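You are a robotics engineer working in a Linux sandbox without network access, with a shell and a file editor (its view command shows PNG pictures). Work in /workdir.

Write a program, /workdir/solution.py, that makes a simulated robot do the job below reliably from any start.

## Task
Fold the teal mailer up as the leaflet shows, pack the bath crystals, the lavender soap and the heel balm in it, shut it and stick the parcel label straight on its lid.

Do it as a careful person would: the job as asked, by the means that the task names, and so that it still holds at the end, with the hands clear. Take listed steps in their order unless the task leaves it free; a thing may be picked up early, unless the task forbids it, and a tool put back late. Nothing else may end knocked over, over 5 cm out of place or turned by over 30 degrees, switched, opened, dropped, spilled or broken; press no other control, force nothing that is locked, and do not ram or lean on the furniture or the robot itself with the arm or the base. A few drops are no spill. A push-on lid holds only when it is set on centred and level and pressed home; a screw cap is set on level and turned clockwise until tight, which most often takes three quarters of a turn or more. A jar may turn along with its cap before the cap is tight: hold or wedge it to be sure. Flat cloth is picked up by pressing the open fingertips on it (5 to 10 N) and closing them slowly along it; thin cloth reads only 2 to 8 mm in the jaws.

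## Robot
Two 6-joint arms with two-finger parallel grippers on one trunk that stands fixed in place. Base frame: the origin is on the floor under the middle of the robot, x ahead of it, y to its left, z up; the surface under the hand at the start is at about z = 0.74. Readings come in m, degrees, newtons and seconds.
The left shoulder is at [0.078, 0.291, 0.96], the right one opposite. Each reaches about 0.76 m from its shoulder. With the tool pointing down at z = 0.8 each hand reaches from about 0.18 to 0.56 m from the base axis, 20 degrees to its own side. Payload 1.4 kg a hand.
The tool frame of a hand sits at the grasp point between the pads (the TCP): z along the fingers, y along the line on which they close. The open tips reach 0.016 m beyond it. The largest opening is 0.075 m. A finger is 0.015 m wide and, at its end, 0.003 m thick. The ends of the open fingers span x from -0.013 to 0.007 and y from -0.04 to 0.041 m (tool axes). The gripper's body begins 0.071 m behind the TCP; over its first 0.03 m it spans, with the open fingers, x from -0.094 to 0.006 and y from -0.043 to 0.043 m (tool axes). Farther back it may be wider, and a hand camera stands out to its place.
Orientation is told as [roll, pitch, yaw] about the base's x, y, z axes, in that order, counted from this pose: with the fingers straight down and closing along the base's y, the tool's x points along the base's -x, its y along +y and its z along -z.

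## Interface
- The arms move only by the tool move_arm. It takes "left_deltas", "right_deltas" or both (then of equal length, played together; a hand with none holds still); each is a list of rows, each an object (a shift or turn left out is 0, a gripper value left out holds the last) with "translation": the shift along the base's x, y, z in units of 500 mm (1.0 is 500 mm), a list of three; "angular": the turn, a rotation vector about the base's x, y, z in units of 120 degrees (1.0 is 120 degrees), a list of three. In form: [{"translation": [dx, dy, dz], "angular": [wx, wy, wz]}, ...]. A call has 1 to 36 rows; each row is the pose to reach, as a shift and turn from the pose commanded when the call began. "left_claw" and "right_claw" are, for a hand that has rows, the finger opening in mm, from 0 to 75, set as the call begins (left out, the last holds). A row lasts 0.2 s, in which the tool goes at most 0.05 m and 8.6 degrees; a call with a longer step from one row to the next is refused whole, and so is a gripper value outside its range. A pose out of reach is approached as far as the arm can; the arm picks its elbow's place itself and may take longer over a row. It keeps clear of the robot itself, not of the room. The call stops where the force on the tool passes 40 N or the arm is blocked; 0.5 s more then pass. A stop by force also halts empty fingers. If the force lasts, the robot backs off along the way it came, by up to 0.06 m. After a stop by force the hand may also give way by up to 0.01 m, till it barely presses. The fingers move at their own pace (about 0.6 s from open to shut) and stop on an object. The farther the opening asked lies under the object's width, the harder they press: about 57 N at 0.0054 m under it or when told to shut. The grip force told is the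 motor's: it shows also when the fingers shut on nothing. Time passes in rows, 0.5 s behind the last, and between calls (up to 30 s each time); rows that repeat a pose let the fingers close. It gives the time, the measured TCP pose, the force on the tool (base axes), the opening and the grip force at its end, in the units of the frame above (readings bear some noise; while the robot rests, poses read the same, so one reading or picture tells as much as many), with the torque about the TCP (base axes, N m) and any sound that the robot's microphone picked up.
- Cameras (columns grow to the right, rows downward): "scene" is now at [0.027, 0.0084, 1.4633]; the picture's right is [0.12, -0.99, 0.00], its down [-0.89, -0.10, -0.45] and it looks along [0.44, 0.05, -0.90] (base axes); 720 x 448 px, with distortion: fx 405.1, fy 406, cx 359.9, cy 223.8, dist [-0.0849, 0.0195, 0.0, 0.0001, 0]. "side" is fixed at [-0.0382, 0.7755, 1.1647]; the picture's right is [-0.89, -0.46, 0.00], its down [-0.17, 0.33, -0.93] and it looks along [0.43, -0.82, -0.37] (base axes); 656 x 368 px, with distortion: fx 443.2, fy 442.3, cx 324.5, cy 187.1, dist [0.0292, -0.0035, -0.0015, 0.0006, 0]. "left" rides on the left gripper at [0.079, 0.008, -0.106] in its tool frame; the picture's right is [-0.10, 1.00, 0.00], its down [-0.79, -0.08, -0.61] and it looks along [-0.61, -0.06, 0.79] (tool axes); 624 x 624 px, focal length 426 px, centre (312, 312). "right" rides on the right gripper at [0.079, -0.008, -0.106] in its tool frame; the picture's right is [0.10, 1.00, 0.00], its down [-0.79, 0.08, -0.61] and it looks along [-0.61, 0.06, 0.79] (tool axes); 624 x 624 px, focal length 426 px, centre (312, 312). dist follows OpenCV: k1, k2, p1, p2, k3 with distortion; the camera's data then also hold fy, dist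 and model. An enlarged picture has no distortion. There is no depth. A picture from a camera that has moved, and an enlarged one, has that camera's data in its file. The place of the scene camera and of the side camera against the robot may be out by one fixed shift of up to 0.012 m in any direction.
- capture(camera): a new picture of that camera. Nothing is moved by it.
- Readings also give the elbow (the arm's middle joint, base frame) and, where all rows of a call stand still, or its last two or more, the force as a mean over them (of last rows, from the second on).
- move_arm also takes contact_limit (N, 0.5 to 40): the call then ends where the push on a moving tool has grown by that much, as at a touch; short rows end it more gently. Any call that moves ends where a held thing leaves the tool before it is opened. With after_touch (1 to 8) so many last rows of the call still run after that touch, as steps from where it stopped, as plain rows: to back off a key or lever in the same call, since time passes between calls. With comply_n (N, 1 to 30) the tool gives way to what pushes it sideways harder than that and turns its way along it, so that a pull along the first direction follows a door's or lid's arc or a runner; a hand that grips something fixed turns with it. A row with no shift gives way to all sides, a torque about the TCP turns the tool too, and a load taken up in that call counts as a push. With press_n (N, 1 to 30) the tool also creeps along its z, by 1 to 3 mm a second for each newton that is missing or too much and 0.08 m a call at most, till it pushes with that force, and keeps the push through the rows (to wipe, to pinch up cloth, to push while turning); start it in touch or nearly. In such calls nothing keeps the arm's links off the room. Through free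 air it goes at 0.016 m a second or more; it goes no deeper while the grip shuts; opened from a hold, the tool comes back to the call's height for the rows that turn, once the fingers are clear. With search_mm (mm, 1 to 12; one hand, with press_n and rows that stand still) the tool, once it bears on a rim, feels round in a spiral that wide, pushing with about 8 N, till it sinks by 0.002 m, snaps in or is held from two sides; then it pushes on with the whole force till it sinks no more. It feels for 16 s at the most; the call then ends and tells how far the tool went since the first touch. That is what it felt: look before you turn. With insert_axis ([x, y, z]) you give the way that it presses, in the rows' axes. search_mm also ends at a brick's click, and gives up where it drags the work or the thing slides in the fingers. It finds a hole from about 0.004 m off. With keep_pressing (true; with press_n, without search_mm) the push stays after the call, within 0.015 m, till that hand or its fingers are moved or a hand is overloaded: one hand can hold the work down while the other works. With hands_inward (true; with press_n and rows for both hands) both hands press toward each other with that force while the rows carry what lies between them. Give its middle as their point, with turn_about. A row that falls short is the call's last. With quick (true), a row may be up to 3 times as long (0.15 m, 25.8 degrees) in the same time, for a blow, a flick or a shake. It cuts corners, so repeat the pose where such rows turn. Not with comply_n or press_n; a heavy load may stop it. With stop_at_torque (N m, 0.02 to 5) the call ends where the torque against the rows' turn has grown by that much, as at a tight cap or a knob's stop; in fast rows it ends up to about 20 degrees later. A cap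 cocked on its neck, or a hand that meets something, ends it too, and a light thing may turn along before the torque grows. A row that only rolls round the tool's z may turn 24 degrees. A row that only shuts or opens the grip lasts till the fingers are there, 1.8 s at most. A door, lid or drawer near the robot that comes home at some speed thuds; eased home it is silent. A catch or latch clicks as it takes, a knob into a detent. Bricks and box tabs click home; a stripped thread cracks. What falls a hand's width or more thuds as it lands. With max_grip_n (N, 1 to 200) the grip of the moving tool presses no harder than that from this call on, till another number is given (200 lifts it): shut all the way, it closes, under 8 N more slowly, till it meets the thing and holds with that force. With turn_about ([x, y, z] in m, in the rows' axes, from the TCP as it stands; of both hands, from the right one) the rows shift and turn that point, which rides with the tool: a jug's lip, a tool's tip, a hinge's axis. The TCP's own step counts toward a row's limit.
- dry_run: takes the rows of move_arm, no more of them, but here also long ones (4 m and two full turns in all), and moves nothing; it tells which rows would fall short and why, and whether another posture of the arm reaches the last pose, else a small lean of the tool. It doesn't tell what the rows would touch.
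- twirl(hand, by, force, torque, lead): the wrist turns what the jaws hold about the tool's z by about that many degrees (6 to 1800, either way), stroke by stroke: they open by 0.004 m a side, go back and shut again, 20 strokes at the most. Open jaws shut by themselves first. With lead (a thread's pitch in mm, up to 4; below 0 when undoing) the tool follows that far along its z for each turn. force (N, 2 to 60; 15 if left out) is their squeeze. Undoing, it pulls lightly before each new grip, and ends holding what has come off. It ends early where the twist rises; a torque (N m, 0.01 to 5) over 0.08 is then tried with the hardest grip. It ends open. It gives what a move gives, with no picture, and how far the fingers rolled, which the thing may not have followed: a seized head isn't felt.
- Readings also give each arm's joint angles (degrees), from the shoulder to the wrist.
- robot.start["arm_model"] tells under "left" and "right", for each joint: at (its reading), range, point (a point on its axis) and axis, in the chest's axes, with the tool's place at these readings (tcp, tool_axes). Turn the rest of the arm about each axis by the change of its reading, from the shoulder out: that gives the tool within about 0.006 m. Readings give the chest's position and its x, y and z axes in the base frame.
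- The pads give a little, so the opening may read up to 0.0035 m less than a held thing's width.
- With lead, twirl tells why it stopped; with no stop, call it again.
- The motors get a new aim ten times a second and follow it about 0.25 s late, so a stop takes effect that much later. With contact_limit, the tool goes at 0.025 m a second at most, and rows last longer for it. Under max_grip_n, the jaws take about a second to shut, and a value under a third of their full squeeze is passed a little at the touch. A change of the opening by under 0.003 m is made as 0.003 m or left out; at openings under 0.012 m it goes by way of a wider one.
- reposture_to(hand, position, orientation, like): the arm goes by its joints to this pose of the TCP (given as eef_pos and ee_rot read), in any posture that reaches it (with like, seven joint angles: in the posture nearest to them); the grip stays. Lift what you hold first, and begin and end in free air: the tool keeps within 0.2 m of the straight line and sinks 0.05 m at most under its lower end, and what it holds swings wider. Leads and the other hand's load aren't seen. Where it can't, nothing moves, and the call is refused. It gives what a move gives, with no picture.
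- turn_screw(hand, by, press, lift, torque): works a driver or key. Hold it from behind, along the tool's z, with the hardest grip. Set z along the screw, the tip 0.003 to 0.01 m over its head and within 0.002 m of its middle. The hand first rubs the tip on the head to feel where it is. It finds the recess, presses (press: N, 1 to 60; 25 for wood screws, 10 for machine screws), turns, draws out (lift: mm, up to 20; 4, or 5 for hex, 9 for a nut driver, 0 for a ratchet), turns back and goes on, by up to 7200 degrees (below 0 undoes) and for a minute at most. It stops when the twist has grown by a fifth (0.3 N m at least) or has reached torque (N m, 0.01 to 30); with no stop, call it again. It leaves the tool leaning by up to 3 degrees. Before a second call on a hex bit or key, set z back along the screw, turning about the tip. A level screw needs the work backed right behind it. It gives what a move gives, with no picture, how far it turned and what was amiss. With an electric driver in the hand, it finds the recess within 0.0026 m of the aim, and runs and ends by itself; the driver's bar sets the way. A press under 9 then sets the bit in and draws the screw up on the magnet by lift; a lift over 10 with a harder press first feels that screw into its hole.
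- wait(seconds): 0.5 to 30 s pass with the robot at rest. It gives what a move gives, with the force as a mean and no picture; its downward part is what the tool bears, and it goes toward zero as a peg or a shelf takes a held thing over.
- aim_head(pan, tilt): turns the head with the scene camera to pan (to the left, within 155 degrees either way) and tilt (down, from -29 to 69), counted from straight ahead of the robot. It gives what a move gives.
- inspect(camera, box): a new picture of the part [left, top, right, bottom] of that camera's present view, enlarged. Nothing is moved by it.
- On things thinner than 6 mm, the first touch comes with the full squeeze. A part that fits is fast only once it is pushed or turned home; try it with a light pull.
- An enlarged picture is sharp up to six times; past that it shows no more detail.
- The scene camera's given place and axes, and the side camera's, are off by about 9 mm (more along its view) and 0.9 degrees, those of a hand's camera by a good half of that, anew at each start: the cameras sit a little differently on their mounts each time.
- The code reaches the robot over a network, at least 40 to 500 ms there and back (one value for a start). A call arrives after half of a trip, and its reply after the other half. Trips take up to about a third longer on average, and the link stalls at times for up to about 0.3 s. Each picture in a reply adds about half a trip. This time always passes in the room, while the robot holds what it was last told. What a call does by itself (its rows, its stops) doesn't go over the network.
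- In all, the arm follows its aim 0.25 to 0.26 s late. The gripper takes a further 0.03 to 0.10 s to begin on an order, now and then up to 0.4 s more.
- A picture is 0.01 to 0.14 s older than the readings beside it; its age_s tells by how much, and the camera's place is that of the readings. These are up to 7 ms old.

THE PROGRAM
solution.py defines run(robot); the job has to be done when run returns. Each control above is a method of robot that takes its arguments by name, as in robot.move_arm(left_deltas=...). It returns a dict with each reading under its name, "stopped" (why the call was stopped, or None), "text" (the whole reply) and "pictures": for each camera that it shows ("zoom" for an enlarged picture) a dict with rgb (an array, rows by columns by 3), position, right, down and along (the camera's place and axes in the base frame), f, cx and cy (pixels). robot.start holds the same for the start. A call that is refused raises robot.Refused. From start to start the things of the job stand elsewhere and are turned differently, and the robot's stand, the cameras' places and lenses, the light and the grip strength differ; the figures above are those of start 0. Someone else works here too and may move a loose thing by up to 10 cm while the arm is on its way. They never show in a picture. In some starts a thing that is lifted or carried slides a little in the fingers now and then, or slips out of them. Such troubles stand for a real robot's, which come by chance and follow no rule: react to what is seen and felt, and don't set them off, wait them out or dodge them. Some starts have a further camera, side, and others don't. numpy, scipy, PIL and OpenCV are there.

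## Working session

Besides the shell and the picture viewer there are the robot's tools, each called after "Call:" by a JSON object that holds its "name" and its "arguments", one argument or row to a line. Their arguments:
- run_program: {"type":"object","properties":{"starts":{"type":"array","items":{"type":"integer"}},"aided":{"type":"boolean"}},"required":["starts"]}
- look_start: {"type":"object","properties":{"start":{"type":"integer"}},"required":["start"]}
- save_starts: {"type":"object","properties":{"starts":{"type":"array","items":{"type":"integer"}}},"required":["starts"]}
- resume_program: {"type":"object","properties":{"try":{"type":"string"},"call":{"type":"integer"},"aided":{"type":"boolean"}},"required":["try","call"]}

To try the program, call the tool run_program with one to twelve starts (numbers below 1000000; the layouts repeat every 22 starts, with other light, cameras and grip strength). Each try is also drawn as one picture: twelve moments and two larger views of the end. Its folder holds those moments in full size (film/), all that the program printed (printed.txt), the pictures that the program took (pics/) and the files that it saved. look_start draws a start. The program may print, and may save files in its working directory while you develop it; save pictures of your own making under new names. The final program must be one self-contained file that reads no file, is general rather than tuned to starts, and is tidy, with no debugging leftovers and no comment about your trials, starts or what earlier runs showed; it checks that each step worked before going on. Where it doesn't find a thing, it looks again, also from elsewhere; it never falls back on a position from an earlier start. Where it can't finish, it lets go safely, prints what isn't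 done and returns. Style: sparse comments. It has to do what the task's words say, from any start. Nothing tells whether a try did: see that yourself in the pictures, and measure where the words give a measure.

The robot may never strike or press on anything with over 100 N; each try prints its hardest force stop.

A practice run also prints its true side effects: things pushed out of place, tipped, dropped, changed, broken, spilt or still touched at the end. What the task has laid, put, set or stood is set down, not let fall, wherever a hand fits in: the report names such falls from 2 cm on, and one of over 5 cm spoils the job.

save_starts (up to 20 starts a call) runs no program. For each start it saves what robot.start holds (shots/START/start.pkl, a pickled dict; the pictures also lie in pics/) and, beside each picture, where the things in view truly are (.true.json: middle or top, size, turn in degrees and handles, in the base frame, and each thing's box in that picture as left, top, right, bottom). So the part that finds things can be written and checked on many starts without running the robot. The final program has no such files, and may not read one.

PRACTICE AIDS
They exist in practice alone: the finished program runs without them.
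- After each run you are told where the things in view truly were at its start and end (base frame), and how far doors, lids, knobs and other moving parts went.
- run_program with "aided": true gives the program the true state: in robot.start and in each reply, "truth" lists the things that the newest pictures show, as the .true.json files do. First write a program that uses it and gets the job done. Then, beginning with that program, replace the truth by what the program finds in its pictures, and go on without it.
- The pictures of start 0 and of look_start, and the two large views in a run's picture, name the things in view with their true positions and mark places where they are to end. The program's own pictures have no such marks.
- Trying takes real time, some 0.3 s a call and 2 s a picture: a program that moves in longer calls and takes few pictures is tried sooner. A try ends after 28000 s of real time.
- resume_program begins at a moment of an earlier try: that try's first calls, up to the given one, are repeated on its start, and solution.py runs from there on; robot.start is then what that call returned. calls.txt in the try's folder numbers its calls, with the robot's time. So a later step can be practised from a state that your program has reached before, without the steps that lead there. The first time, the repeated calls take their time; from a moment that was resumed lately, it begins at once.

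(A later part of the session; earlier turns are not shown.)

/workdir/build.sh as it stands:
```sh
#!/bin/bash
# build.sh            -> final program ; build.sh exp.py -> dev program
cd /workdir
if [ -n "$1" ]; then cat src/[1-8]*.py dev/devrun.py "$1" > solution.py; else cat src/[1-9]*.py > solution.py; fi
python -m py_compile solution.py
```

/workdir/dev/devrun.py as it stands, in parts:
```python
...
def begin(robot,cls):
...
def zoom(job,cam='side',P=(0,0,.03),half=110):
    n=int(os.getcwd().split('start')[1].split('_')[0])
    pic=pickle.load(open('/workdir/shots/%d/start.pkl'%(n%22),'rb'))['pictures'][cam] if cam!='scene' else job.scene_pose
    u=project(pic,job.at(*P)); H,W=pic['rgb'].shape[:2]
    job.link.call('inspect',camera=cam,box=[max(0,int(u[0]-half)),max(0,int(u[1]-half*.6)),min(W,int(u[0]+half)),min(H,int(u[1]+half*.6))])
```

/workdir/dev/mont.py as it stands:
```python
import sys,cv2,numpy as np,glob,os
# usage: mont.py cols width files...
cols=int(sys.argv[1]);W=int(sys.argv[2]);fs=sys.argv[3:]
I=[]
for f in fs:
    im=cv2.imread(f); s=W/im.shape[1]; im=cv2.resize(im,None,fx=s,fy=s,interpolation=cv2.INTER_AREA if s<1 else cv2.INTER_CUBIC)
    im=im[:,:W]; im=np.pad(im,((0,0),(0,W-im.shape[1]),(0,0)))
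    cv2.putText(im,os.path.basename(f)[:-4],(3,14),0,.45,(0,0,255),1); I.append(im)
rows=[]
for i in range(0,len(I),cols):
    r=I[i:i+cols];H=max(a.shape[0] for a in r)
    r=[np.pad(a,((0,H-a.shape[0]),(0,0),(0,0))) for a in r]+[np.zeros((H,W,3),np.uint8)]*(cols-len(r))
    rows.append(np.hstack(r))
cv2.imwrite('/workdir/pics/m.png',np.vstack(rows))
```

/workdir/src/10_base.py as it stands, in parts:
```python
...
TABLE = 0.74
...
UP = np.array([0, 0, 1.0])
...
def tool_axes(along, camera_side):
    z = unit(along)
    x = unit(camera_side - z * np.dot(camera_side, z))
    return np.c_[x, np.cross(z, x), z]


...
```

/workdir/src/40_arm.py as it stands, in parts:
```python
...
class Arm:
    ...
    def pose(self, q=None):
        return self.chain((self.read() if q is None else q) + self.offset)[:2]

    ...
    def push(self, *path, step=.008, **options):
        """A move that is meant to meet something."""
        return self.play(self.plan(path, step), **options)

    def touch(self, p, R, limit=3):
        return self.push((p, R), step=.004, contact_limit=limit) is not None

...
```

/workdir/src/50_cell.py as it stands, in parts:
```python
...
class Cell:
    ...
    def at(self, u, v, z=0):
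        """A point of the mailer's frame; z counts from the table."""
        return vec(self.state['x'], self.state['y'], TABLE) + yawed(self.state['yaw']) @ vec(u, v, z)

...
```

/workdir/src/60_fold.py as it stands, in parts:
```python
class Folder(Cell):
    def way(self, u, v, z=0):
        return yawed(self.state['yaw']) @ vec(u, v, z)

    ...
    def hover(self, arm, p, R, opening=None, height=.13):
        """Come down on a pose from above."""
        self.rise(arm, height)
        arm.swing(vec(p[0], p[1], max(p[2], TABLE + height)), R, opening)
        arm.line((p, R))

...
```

```bash
cd /workdir && cat > dev/e.py <<'E'
RESUME='026_start0/ck_hold.pkl'
def run(robot):
    job=begin(robot,Folder); L,R=job.arms[1],job.arms[-1]
    job.verbose=True
    arm=L; hinge=job.at(-.059,.075); out=job.way(-1,0); radius=.063; opening=.06
    A=tool_axes(-UP-.17*out,job.way(0,1)); back=A[:,1]*np.sign(A[:,1]@out)*opening/2
    def finger(r, angle, further=0, higher=0, inward=0, onward=0):
            radial = out * cos(radians(angle)) + UP * sin(radians(angle))
            tangent = UP * cos(radians(angle)) - out * sin(radians(angle))
            return hinge + radial * r + out * further + UP * higher - back, A, tangent * onward - radial * inward
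    Z=lambda:zoom(job,P=(-.122,.075,.008),half=28)
    job.hover(arm,*finger(radius,0,.008,.015)[:2],opening)
    arm.touch(*finger(radius,0,.008,-.006)[:2]); Z()
    low = float((arm.pose()[0] + back)[2] - TABLE)
    for i,o in((3,-2),(6,-2),(6,-1),(6,0),(6,1),(6,2),(6,3),(6,4)):
        arm.push(finger(radius,0,0,low,i,o),step=.004); Z()
E
./build.sh dev/e.py
```

```text
(no output)
```

Call:
{"name": "resume_program", "arguments": {
  "try": "026_start0",
  "call": 87,
  "aided": true
}}

```text
start 0: the program ran to its end; ended at 205 s after 20 calls; force stops 0; side effects: gift box is still touched; gift box front is still touched; gift box right side is still touched; picture: runs/027_start0/film.png
truly, at the start (base frame, m): teal mailer middle [0.345, 0.034, 0.741], turned -94.0 degrees; bath crystals middle [0.48, 0.276, 0.748], turned -140.0 degrees; teal mailer inside top [0.349, 0.034, 0.743], turned -94.0 degrees; lavender soap middle [0.407, 0.4, 0.748], turned 60.0 degrees; heel balm middle [0.299, -0.25, 0.748], turned -10.0 degrees; parcel label middle [0.506, -0.308, 0.815], turned -117.0 degrees; teal mailer right front ear middle [0.249, -0.081, 0.741], turned to -0.0 degrees (shut 90.0, open 0.0); teal mailer right outer wall middle [0.338, -0.096, 0.741], turned to -0.0 degrees (shut 90.0, open 0.0); teal mailer right wall top middle [0.335, -0.13, 0.741], turned to 0.0 degrees (shut 90.0, open 0.0); teal mailer front wall middle [0.255, 0.04, 0.741], turned to 0.0 degrees (shut 90.0, open 0.0); teal mailer left front ear middle [0.264, 0.161, 0.741], turned to -0.0 degrees (shut 90.0, open 0.0); teal mailer left outer wall middle [0.353, 0.164, 0.741], turned to -0.0 degrees (shut 90.0, open 0.0); teal mailer right inner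 wall middle [0.333, -0.165, 0.741], turned to 0.0 degrees (shut 90.0, open 0.0); teal mailer left wall top middle [0.356, 0.199, 0.741], turned to 0.0 degrees (shut 90.0, open 0.0); teal mailer left inner wall middle [0.358, 0.233, 0.741], turned to 0.0 degrees (shut 90.0, open 0.0); teal mailer right back ear middle [0.427, -0.092, 0.741], turned to 0.0 degrees (shut 90.0, open 0.0)
truly, at the end (base frame, m): teal mailer middle [0.389, 0.031, 0.742], turned -88.0 degrees; bath crystals middle [0.48, 0.276, 0.748], turned -140.0 degrees; teal mailer inside top [0.392, 0.031, 0.743], turned -88.0 degrees; lavender soap middle [0.407, 0.4, 0.748], turned 60.0 degrees; heel balm middle [0.299, -0.25, 0.748], turned -10.0 degrees; parcel label middle [0.506, -0.308, 0.815], turned -117.0 degrees; teal mailer right outer wall middle [0.394, -0.099, 0.741], turned to -0.0 degrees (shut 90.0, open 0.0); teal mailer left front ear middle [0.294, 0.149, 0.742], turned to 0.0 degrees (shut 90.0, open 0.0); teal mailer right back ear middle [0.483, -0.086, 0.742], turned to 0.0 degrees (shut 90.0, open 0.0); teal mailer right wall top middle [0.395, -0.134, 0.741], turned to 0.3 degrees (shut 90.0, open 0.0); teal mailer front wall middle [0.298, 0.027, 0.742], turned to 1.0 degrees (shut 90.0, open 0.0); teal mailer right inner wall middle [0.397, -0.168, 0.742], turned to 0.0 degrees (shut 90.0, open 0.0); teal mailer left outer wall middle [0.383, 0.161, 0.742], turned to -0.0 degrees (shut 90.0, open 0.0); teal mailer right front ear middle [0.304, -0.094, 0.742], turned to 0.0 degrees (shut 90.0, open 0.0); teal mailer left wall top middle [0.382, 0.196, 0.742], turned to 0.1 degrees (shut 90.0, open 0.0); teal mailer back wall middle [0.479, 0.035, 0.741], turned to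 0.0 degrees (shut 90.0, open 0.0)
truly, parts that move: teal mailer right front ear turns from 90 (shut) to 0 (open) degrees: -0 at the start, -0 to -0 on the way, 0 at the end; teal mailer right outer wall turns from 90 (shut) to 0 (open) degrees: -0 at the start, -0 to -0 on the way, -0 at the end; teal mailer right wall top turns from 90 (shut) to 0 (open) degrees: 0 at the start, 0 to 0.3 on the way, 0.3 at the end; teal mailer front wall turns from 90 (shut) to 0 (open) degrees: 0 at the start, 0 to 1 on the way, 1 at the end; teal mailer left front ear turns from 90 (shut) to 0 (open) degrees: -0 at the start, -0 to -0 on the way, 0 at the end; teal mailer left outer wall turns from 90 (shut) to 0 (open) degrees: -0 at the start, -0 to -0 on the way, -0 at the end; teal mailer right inner wall turns from 90 (shut) to 0 (open) degrees: 0 at the start, 0 to 0 on the way, 0 at the end; teal mailer left wall top turns from 90 (shut) to 0 (open) degrees: 0 at the start, 0 to 0.1 on the way, 0.1 at the end
88 l -100,75,130 at -103,76,126 F0,1,1 w60.1  (384,29,4.0) 
89 l -100,75,20 at -102,74,17 F-0,1,1 w60.1  (384,29,4.0) 
90 l -100,75,-1 at -102,75,5 F-1,0,2 w60.1 stopped in row 6 (left hand):  (384,29,4.0) 
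92 l -92,75,5 at -91,73,5 F-3,-0,5 w60.3  (384,30,4.0) 
94 l -92,75,5 at -88,74,5 F-4,2,0 w60.3  (386,30,3.0) 
96 l -92,75,5 at -87,75,5 F-5,2,0 w60.3  (386,30,3.0) 
98 l -92,75,5 at -86,75,6 F-4,3,1 w60.3  (387,30,3.0) 
100 l -92,75,5 at -86,76,6 F-5,2,-0 w60.3  (387,31,3.0) 
102 l -92,75,5 at -85,76,6 F-4,2,-1 w60.3  (388,31,3.0) 
104 l -92,75,5 at -84,77,7 F-4,3,0 w60.3  (388,31,2.0) 
106 l -92,75,5 at -83,77,7 F-5,1,-1 w60.3  (388,31,2.0)
```

```bash
cd /workdir && python dev/mont.py 3 480 $(ls runs/027_start0/pics/*zoom.png | tail -9)
```

```text
(no output)
```

View /workdir/pics/m.png

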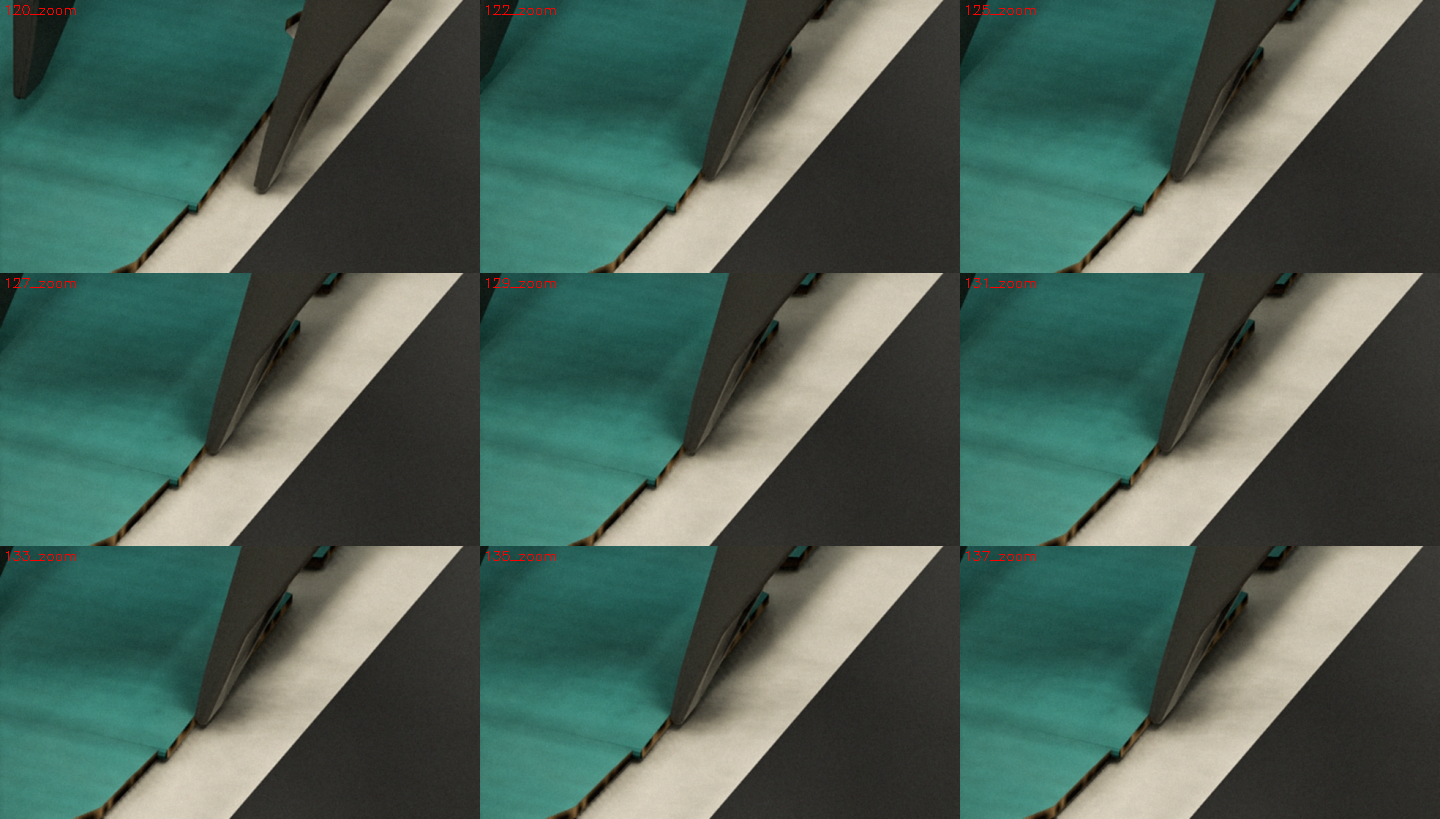

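```bash
cd /workdir; ls; ls src dev; wc -l src/*.py dev/*.py; cat src/10_base.py src/20_blank.py
```

```text
__pycache__
build.sh
dev
geo.py
pics
runs
shots
solution.py
src
start0
summ.py
dev:
calres0.pkl
calres19.pkl
dbg.py
devrun.py
e.py
lay.py
lib0.py
load.py
mont.py
off.py
p.py
t.py
vis.py

src:
10_base.py
20_blank.py
30_vision.py
40_arm.py
50_cell.py
60_fold.py
   60 src/10_base.py
   79 src/20_blank.py
  146 src/30_vision.py
  185 src/40_arm.py
   94 src/50_cell.py
   83 src/60_fold.py
   25 dev/dbg.py
   57 dev/devrun.py
   16 dev/e.py
   28 dev/lay.py
  106 dev/lib0.py
    1 dev/load.py
   14 dev/mont.py
   21 dev/off.py
   20 dev/p.py
    9 dev/t.py
  197 dev/vis.py
 1141 total
"""Fold a card mailer, pack three cartons in it, shut it and stick the parcel label on its lid."""
import cv2
import numpy as np
from numpy import cos, degrees, radians, sin
from numpy.linalg import norm
from scipy import ndimage, optimize
from scipy.spatial.transform import Rotation

TABLE = 0.74
CARD = 0.0028
UP = np.array([0, 0, 1.0])
SIDES = {1: 'L', -1: 'R'}


class Trouble(Exception):
    """A step did not go as it should."""


class OutOfReach(Trouble):
    pass


def vec(*values):
    return np.array(values, float)


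def unit(v):
    return np.asarray(v, float) / norm(v)


def turn(w):
    """Rotation matrix of a rotation vector."""
    a = np.sqrt(w[0] ** 2 + w[1] ** 2 + w[2] ** 2) + 1e-12
    K = np.array([[0, -w[2], w[1]], [w[2], 0, -w[0]], [-w[1], w[0], 0]]) / a
    return np.eye(3) + sin(a) * K + (1 - cos(a)) * K @ K


def rotvec(R):
    return Rotation.from_matrix(R).as_rotvec()


def yawed(angle):
    return turn(UP * radians(angle))


def wrapped(angle, period=360):
    return (angle + period / 2) % period - period / 2


def tool_axes(along, camera_side):
    z = unit(along)
    x = unit(camera_side - z * np.dot(camera_side, z))
    return np.c_[x, np.cross(z, x), z]


def grip_axes(yaw=0, forward=0, left=0):
    """Fingers down and turned by yaw, then the tips swung forward and to the left (degrees)."""
    return turn(radians([left, -forward, 0])) @ yawed(yaw) @ np.diag([-1.0, 1, -1])


def mirrored(half):
    return half + [(u, -v) for u, v in half[::-1]]


def blank_panels():
    """Parent, point on the crease, crease axis and outline of each panel; u runs forward, v left."""
    ear = [(61, 95), (62, 145), (65, 149), (104, 149), (118, 123), (120, 95)]
    wing = [(124, 87.3), (127, 100), (133, 111), (143, 122), (157, 132), (171, 140.3), (210, 140.3), (228, 87.3)]
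    panels = {
        'base': (None, (0, 0), (0, 0), mirrored([(-59, 98), (59, 98)])),
        'front': ('base', (-59, 0), (0, 1), mirrored([(-111, 0), (-114, 8), (-122, 11), (-122, 95), (-59, 95)])),
        'back': ('base', (59, 0), (0, -1), mirrored([(59, 95), (122, 95)])),
        'lid': ('back', (122, 0), (0, -1), mirrored([(122, 87.3), (235.5, 87.3)])),
        'tuck': ('lid', (235.5, 0), (0, -1), mirrored([(235.5, 82), (272, 82), (281, 79.5), (288.5, 72), (291.5, 62)])),
    }
    paired = {
        'front ear': ('front', 95, [(-u, v) for u, v in ear]),
        'back ear': ('back', 95, ear),
        'outer': ('base', 98, [(-60.3, 98), (-60.3, 161.3), (60.3, 161.3), (60.3, 98)]),
        'top': ('outer', 161.3, [(-56, 161.3), (-56, 168), (56, 168), (56, 161.3)]),
        'inner': ('top', 168, [(-56, 168), (-53, 228.5), (53, 228.5), (56, 168)]),
        'wing': ('lid', 87.3, wing),
    }
    for side, tag in SIDES.items():
        for name, (parent, crease, shape) in paired.items():
            parent = parent if parent in panels else parent + tag
            panels[name + tag] = (parent, (0, side * crease), (side, 0), [(u, side * v) for u, v in shape])
    for name, (parent, at, axis, shape) in panels.items():
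        shape = np.array(shape) / 1000
        if cv2.contourArea(shape.astype(np.float32), True) < 0:
            shape = shape[::-1]
        panels[name] = (parent, vec(*at, 0) / 1000, vec(*axis, 0), shape)
    return panels


def rim_samples(shape, gap=0.004):
    points, normals = [], []
    for a, b in zip(shape, np.roll(shape, -1, 0)):
        count = int(norm(b - a) / gap)
        for k in range(count):
            points.append([*(a + (b - a) * (k + .5) / count), 0])
            normals.append(unit([(b - a)[1], (a - b)[0], 0]))
    return np.array(points), np.array(normals)


PANELS = blank_panels()
RIMS = {name: rim_samples(panel[3]) for name, panel in PANELS.items()}


def placed(state):
    """Turn and shift of each panel, for a state of x, y, yaw and crease angles."""
    frames = {'base': (yawed(state['yaw']), vec(state['x'], state['y'], TABLE + state.get('z', 0) + CARD / 2))}
    for name, (parent, at, axis, _) in PANELS.items():
        if parent:
            R, t = frames[parent]
            fold = turn(axis * radians(state.get(name, 0)))
            frames[name] = (R @ fold, t + R @ (at - fold @ at))
    return frames


def in_polygon(shape, points):
    a, b = shape[:, None], np.roll(shape, -1, 0)[:, None]
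    spans = (a[..., 1] > points[:, 1]) != (b[..., 1] > points[:, 1])
    at = a[..., 0] + (points[:, 1] - a[..., 1]) * (b[..., 0] - a[..., 0]) / (b[..., 1] - a[..., 1] + 1e-12)
    return (spans & (points[:, 0] < at)).sum(0) % 2 == 1


def ray_hits(frames, eye, points, skip=None):
    """Least fraction of the way from the eye to each point at which a panel is met."""
    best = np.full(len(points), np.inf)
    for name, (R, t) in frames.items():
        if name != skip:
            e, d = (eye - t) @ R, (points - eye) @ R
            k = (np.sign(e[2]) * CARD / 2 - e[2]) / (d[:, 2] + 1e-12)
            hit = (k > 0) & in_polygon(PANELS[name][3], e[:2] + k[:, None] * d[:, :2])
            best = np.where(hit, np.minimum(best, k), best)
    return best
```

```bash
cd /workdir; cat src/30_vision.py src/40_arm.py
```

```text
def project(pic, points):
    d = np.asarray(points, float) - pic['position']
    depth = np.maximum(d @ pic['along'], 1e-3)
    x, y = d @ pic['right'] / depth, d @ pic['down'] / depth
    if 'dist' in pic:
        k1, k2, p1, p2, k3 = pic['dist']
        r = x * x + y * y
        gain = 1 + k1 * r + k2 * r ** 2 + k3 * r ** 3
        x, y = x * gain + 2 * p1 * x * y + p2 * (r + 2 * x * x), y * gain + p1 * (r + 2 * y * y) + 2 * p2 * x * y
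    return np.stack([pic['f'] * x + pic['cx'], pic.get('fy', pic['f']) * y + pic['cy']], -1)


def camera_pose(pic):
    return np.array(pic['position']), np.c_[pic['right'], pic['down'], pic['along']]


def with_pose(pic, p, R):
    return dict(pic, position=p, right=R[:, 0], down=R[:, 1], along=R[:, 2])


def moved_camera(pic, change):
    p, R = camera_pose(pic)
    return with_pose(pic, p + change[:3], turn(change[3:]) @ R)


def prepared(pic):
    """The picture with its teal strength and teal mask."""
    rgb = cv2.GaussianBlur(pic['rgb'].astype(np.float32), (0, 0), .7)
    r, g, b = rgb[..., 0], rgb[..., 1], rgb[..., 2]
    mask = (g > 1.45 * r + 6) & (b > 1.25 * r + 4) & (g > .75 * b) & (b > .65 * g)
    return dict(pic, teal=np.minimum(g, 1.15 * b) - r, mask=mask.astype(np.float32))


def sample(image, uv):
    return ndimage.map_coordinates(image, [uv[..., 1] - .5, uv[..., 0] - .5], order=1, mode='nearest')


def plan_view(pic, image, centre, cells, size, height=TABLE):
    """A square map of a level plane: rows run along x, columns along y."""
    steps = (np.arange(cells) - (cells - 1) / 2) * size
    x, y = np.meshgrid(centre[0] + steps, centre[1] + steps, indexing='ij')
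    uv = project(pic, np.stack([x, y, np.full_like(x, height)], -1)).astype(np.float32) - .5
    return cv2.remap(image, uv[..., 0], uv[..., 1], cv2.INTER_LINEAR)


def match_flat(pic, yaws, centre=(.45, 0), size=.004, cells=301):
    """Rough place of the flat blank in a picture, and the teal area that speaks for it."""
    votes = plan_view(pic, 2 * pic['mask'] - 1, centre, cells, size)
    best, half = (0, None), 80
    for yaw in yaws:
        stencil = np.zeros((2 * half + 1, 2 * half + 1), np.uint8)
        for *_, shape in PANELS.values():
            corners = shape @ yawed(yaw)[:2, :2].T / size + half
            cv2.fillPoly(stencil, [np.round(corners[:, ::-1] * 8).astype(np.int32)], 1, shift=3)
        weights = 2.0 * stencil - cv2.dilate(stencil, np.ones((13, 13), np.uint8))
        score = cv2.filter2D(votes, -1, weights.astype(np.float32), borderType=cv2.BORDER_CONSTANT)
        cell = np.array(np.unravel_index(score.argmax(), score.shape))
        if score.max() * size ** 2 > best[0]:
            x, y = centre + (cell - (cells - 1) / 2) * size
            best = (score.max() * size ** 2, {'x': x, 'y': y, 'yaw': yaw})
    return best


def outline(state, pic):
    """The mailer's outline in a picture: panel, points on it, pixels and outward normals."""
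    frames, eye = placed(state), pic['position']
    corner = np.array(pic['rgb'].shape[1::-1]) - 4
    for name, (R, t) in frames.items():
        local, normals = RIMS[name]
        local = local + UP * np.sign((eye - t) @ R[:, 2]) * CARD / 2
        points, normals = local @ R.T + t, normals @ R.T
        tangents = np.cross(R[:, 2], normals)
        outward = np.cross(tangents, points - eye)
        outward /= norm(outward, axis=1)[:, None]
        facing = (outward * normals).sum(1)
        outward *= np.sign(facing)[:, None]
        uv = project(pic, points)
        ok = ((points - eye) @ pic['along'] > .03) & (uv > 4).all(1) & (uv < corner).all(1) & (abs(facing) > .12)
        ok &= ray_hits(frames, eye, points, name) > .995
        for gap in (.0015, .005):
            ok &= np.isinf(ray_hits(frames, eye, points + outward * gap))
        if ok.any():
            n = (project(pic, points + tangents * .001) - uv)[:, ::-1] * (1, -1)
            sign = np.sign(((project(pic, points + outward * .001) - uv) * n).sum(1))
            yield name, local[ok], uv[ok], (n * (sign / (norm(n, axis=1) + 1e-9))[:, None])[ok]


def find_edges(pic, uv, normals, reach):
    """The nearest fall from teal to something else along each normal."""
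    steps = np.arange(-reach - 4, reach + 4.01, .5)
    line = uv[:, None] + steps[:, None] * normals[:, None]
    teal, mask = sample(pic['teal'], line), sample(pic['mask'], line)
    fall = teal[:, 6:-10] - teal[:, 10:-6]
    good = (mask[:, 2:-14] > .5) & (mask[:, 16:] < .5) & (fall > 6) & (fall > .25 * teal[:, 2:-14])
    good[:, 1:-1] &= (fall[:, 1:-1] >= fall[:, :-2]) & (fall[:, 1:-1] > fall[:, 2:])
    good[:, [0, -1]] = False
    at, row = steps[8:-8], np.arange(len(uv))
    k = np.where(good, abs(at), 1e9).argmin(1).clip(1, len(at) - 2)
    a, b, c = fall[row, k - 1], fall[row, k], fall[row, k + 1]
    offset = at[k] + .25 * (a - c) / np.minimum(a - 2 * b + c, -1e-6)
    return uv + offset[:, None] * normals, good.any(1)


def fit_outline(views, start, sigma, reaches=(24, 16, 10, 6, 4, 3)):
    """Lay the outlines of views(x) = [(state, pic), ...] on teal edges: x, covariance, share that fits."""
    start, sigma = np.array(start, float), np.array(sigma, float)
    x = start.copy()
    for reach in reaches:
        seen, total = [], 0
        for state, pic in views(x):
            seen.append([])
            for name, local, uv, normals in outline(state, pic):
                found, ok = find_edges(pic, uv, normals, reach)
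                seen[-1].append((name, local[ok], found[ok], normals[ok]))
                total += len(uv)

        def misses(x):
            parts = [np.zeros(0)]
            for (state, pic), edges in zip(views(x), seen):
                frames = placed(state)
                for name, local, found, normals in edges:
                    R, t = frames[name]
                    parts.append(((project(pic, local @ R.T + t) - found) * normals).sum(1))
            return np.concatenate(parts)

        miss = misses(x)
        J = np.array([(misses(x + d * sigma * 1e-3) - miss) * 1e3 for d in np.eye(len(x))]).T
        step = np.zeros(len(x))
        for _ in range(6):
            weight = .25 / (1 + ((miss + J @ step) / max(.7, reach / 4)) ** 2) ** 2
            H = (J.T * weight) @ J + np.eye(len(x))
            step = -np.linalg.solve(H, (J.T * weight) @ miss + (x - start) / sigma)
        x = x + step * sigma
    return x, np.linalg.inv(H) * np.outer(sigma, sigma), (abs(miss + J @ step) < 1.5).sum() / max(total, 60)


def eye_over_blank(pic, state, reaches):
    """The camera's pose in the flat blank's frame, the weights of its errors, and the share that fits."""
    change, cov, share = fit_outline(lambda x: [(state, moved_camera(pic, x))], np.zeros(6), [.03] * 3 + [.08] * 3, reaches)
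    p, R = camera_pose(moved_camera(pic, change))
    frame = yawed(state['yaw'])
    both = np.kron(np.eye(2), frame)
    cov = both.T @ cov @ both + np.diag([.0012 ** 2] * 3 + [.003 ** 2] * 3)
    return frame.T @ (p - vec(state['x'], state['y'], TABLE)), frame.T @ R, np.linalg.cholesky(np.linalg.inv(cov)).T, share


TIP = 0.016
JOINTS = [0, 1, 3, 4, 5, 6]
FRICTION_LAG = radians([.2, .7, .5, .35, .36, .4])
STIFFNESS = vec(70, 70, 70, 11, 12, 9)
NO_LOAD = np.zeros(3)


class Link:
    """The robot and its newest readings."""

    def __init__(self, robot):
        self.robot, self.last = robot, robot.start

    def call(self, name, **args):
        reply = getattr(self.robot, name)(**args)
        if 'left_joint angles' in reply:
            self.last = reply
        return reply

    def play(self, plans, **options):
        """Run equally long plans of (joints, load) together; tells why they were stopped, if they were."""
        for k in range(0, len(next(iter(plans.values()))), 36):
            rows = {arm.name + '_deltas': arm.rows(plan[k:k + 36]) for arm, plan in plans.items()}
            reply = self.call('move_arm', **rows, **options)
            if reply['stopped'] or 'out of reach' in reply['text']:
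                for arm in plans:
                    arm.resync()
                return reply['stopped'] or 'out of reach'
        return None


class Arm:
    """One arm. Poses are those of the true fingertips; the readings differ by joint offsets."""

    def __init__(self, link, name):
        self.link, self.name, self.side = link, name, 1 if name == 'left' else -1
        model, chest = link.last['arm_model'][name], np.array(link.last['chest position'])
        self.home = radians(model['at'])[JOINTS]
        self.range = radians(model['range'])[JOINTS]
        self.points = np.array(model['point'])[JOINTS] + chest
        self.axes = np.array([unit(model['axis'][k]) for k in JOINTS])
        self.tool = Rotation.from_matrix(np.array(model['tool_axes']).T).as_matrix()
        self.tip = np.array(model['tcp']) + chest + self.tool[:, 2] * TIP
        self.offset, self.mount = np.zeros(6), np.zeros(6)
        self.resync()

    def resync(self):
        self.goal, self.aim, self.drag, self.load = self.read(), self.read(), np.zeros(6), NO_LOAD

    def read(self):
        return radians(self.link.last[self.name + '_joint angles'])[JOINTS]

    def force(self):
        return np.array(self.link.last[self.name + '_ft_force'])

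    def width(self):
        return self.link.last[self.name + '_gripper_width']

    def chain(self, q):
        R, t, points, axes = np.eye(3), np.zeros(3), [], []
        for point, axis, angle in zip(self.points, self.axes, q - self.home):
            points.append(R @ point + t)
            axes.append(R @ axis)
            step = turn(axis * angle)
            R, t = R @ step, t + R @ (point - step @ point)
        tip = R @ self.tip + t
        return tip, R @ self.tool, np.vstack([np.cross(axes, tip - points).T, np.transpose(axes)])

    def pose(self, q=None):
        return self.chain((self.read() if q is None else q) + self.offset)[:2]

    def solve(self, p, R, q):
        weight, margin = vec(1, 1, 1, .2, .2, .2), radians(3)
        for _ in range(60):
            at, axes, J = self.chain(q + self.offset)
            miss = np.r_[p - at, rotvec(R @ axes.T)] * weight
            if norm(miss) < 1e-4:
                return q
            J = J * weight[:, None]
            step = J.T @ np.linalg.solve(J @ J.T + 2e-5 * np.eye(6), miss)
            q = np.clip(q + step * min(1, .4 / abs(step).max()), self.range[:, 0] + margin, self.range[:, 1] - margin)
        raise OutOfReach(f'the {self.name} hand cannot reach {np.round(p, 3)}')

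    def posture(self, p, R):
        for roll in (0, 1.5, -1.5):
            try:
                return self.solve(p, R, np.r_[self.home[:5], roll])
            except OutOfReach as error:
                failure = error
        raise failure

    def plan(self, path, step, q=None):
        """Joints and loads along straight lines through (point, axes) or (point, axes, force to push with)."""
        q = self.goal if q is None else q
        (p0, R0), load0, plan = self.pose(q), self.load, []
        for p, R, load in ((*stop, NO_LOAD)[:3] for stop in path):
            w = rotvec(R @ R0.T)
            count = int(max(norm(p - p0) / step, degrees(norm(w)) / min(5.5, step * 600), norm(load - load0) / 1.5)) + 1
            for k in np.arange(1, count + 1) / count:
                q = self.solve(p0 + (p - p0) * k, turn(w * k) @ R0, q)
                plan.append((q, load0 + (load - load0) * k))
            p0, R0, load0 = p, R, load
        return plan

    def rows(self, plan):
        """Rows that lead the soft joints by their friction and by what they yield under the load."""
        p0, R0, _ = self.chain(self.aim)
        rows = []
        for q, load in plan:
            self.drag = np.clip(self.drag + (q - self.goal) / radians(.1), -1, 1)
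            self.goal, self.load = q, load
            self.aim = q + self.drag * FRICTION_LAG + load @ self.chain(q)[2][:3] / STIFFNESS
            self.aim = np.clip(self.aim, self.range[:, 0] + .01, self.range[:, 1] - .01)
            p, R, _ = self.chain(self.aim)
            shift = p - p0 - (R[:, 2] - R0[:, 2]) * TIP
            rows.append({'translation': list(shift / .5), 'angular': list(degrees(rotvec(R @ R0.T)) / 120)})
        return rows

    def play(self, plan, opening=None, **options):
        if opening is not None:
            options[self.name + '_claw'] = float(np.clip(opening * 1000, 0, 75))
        return self.link.play({self: plan}, **options)

    def stay(self, rows=1, **options):
        return self.play([(self.goal, self.load)] * rows, **options)

    def settle(self, before, tolerance):
        """In free air: learn from the readings where the command lies, and make good the rest."""
        goal = self.goal
        for attempt in range(4):
            now = self.read()
            moved = (now - before) * self.drag > radians(.15)
            self.aim = np.where(moved, self.aim + .4 * (now + self.drag * FRICTION_LAG - self.aim), self.aim)
            self.aim = np.clip(self.aim, now - 1.6 * FRICTION_LAG, now + 1.6 * FRICTION_LAG)
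            (p, R), (want, axes) = self.pose(), self.pose(goal)
            if attempt == 3 or norm(p - want) + .03 * norm(rotvec(R @ axes.T)) < tolerance:
                break
            before, self.goal = now, now
            self.play([(goal, NO_LOAD)])

    def free(self, plan, opening=None, tolerance=.004):
        before = self.read()
        stop = self.play(plan, opening)
        if stop:
            raise Trouble(f'the {self.name} arm was stopped: {stop}')
        self.settle(before, tolerance)

    def line(self, *path, step=.025, opening=None, tolerance=.004):
        self.free(self.plan(path, step), opening, tolerance)

    def push(self, *path, step=.008, **options):
        """A move that is meant to meet something."""
        return self.play(self.plan(path, step), **options)

    def touch(self, p, R, limit=3):
        return self.push((p, R), step=.004, contact_limit=limit) is not None

    def swing(self, p, R, opening=None, tolerance=.02):
        """Go to a pose by the joints, keeping the fingertips as high as at the lower end."""
        start, end = self.goal, self.posture(p, R)
        floor = min(self.pose(start)[0][2], p[2]) - .005
        poses = [self.pose(start + (end - start) * k) for k in np.linspace(0, 1, 41)]
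        size = max(max(norm(b[0] - a[0]) / .033, degrees(norm(rotvec(b[1] @ a[1].T))) / 6) for a, b in zip(poses, poses[1:]))
        plan = []
        for k in np.linspace(0, 1, int(40 * size) + 2)[1:]:
            q = start + (end - start) * k
            at, axes = self.pose(q)
            plan.append((q if at[2] >= floor else self.solve(vec(at[0], at[1], floor), axes, q), NO_LOAD))
        self.free(plan, opening, tolerance)

    def shoot(self):
        """A picture with the camera's given pose in the tool's frame, and the readings."""
        pic, q = prepared(self.link.call('capture', camera=self.name)['pictures'][self.name]), self.read()
        (p, R, _), (eye, axes) = self.chain(q), camera_pose(pic)
        return with_pose(pic, R.T @ (eye - p), R.T @ axes), q

    def eye(self, pic, q, offset, mount):
        (p, R, _), (eye, axes) = self.chain(q + offset), camera_pose(pic)
        return p + R @ (eye + mount[:3]), R @ turn(mount[3:]) @ axes

    def look(self):
        pic, q = self.shoot()
        return with_pose(pic, *self.eye(pic, q, self.offset, self.mount))
```

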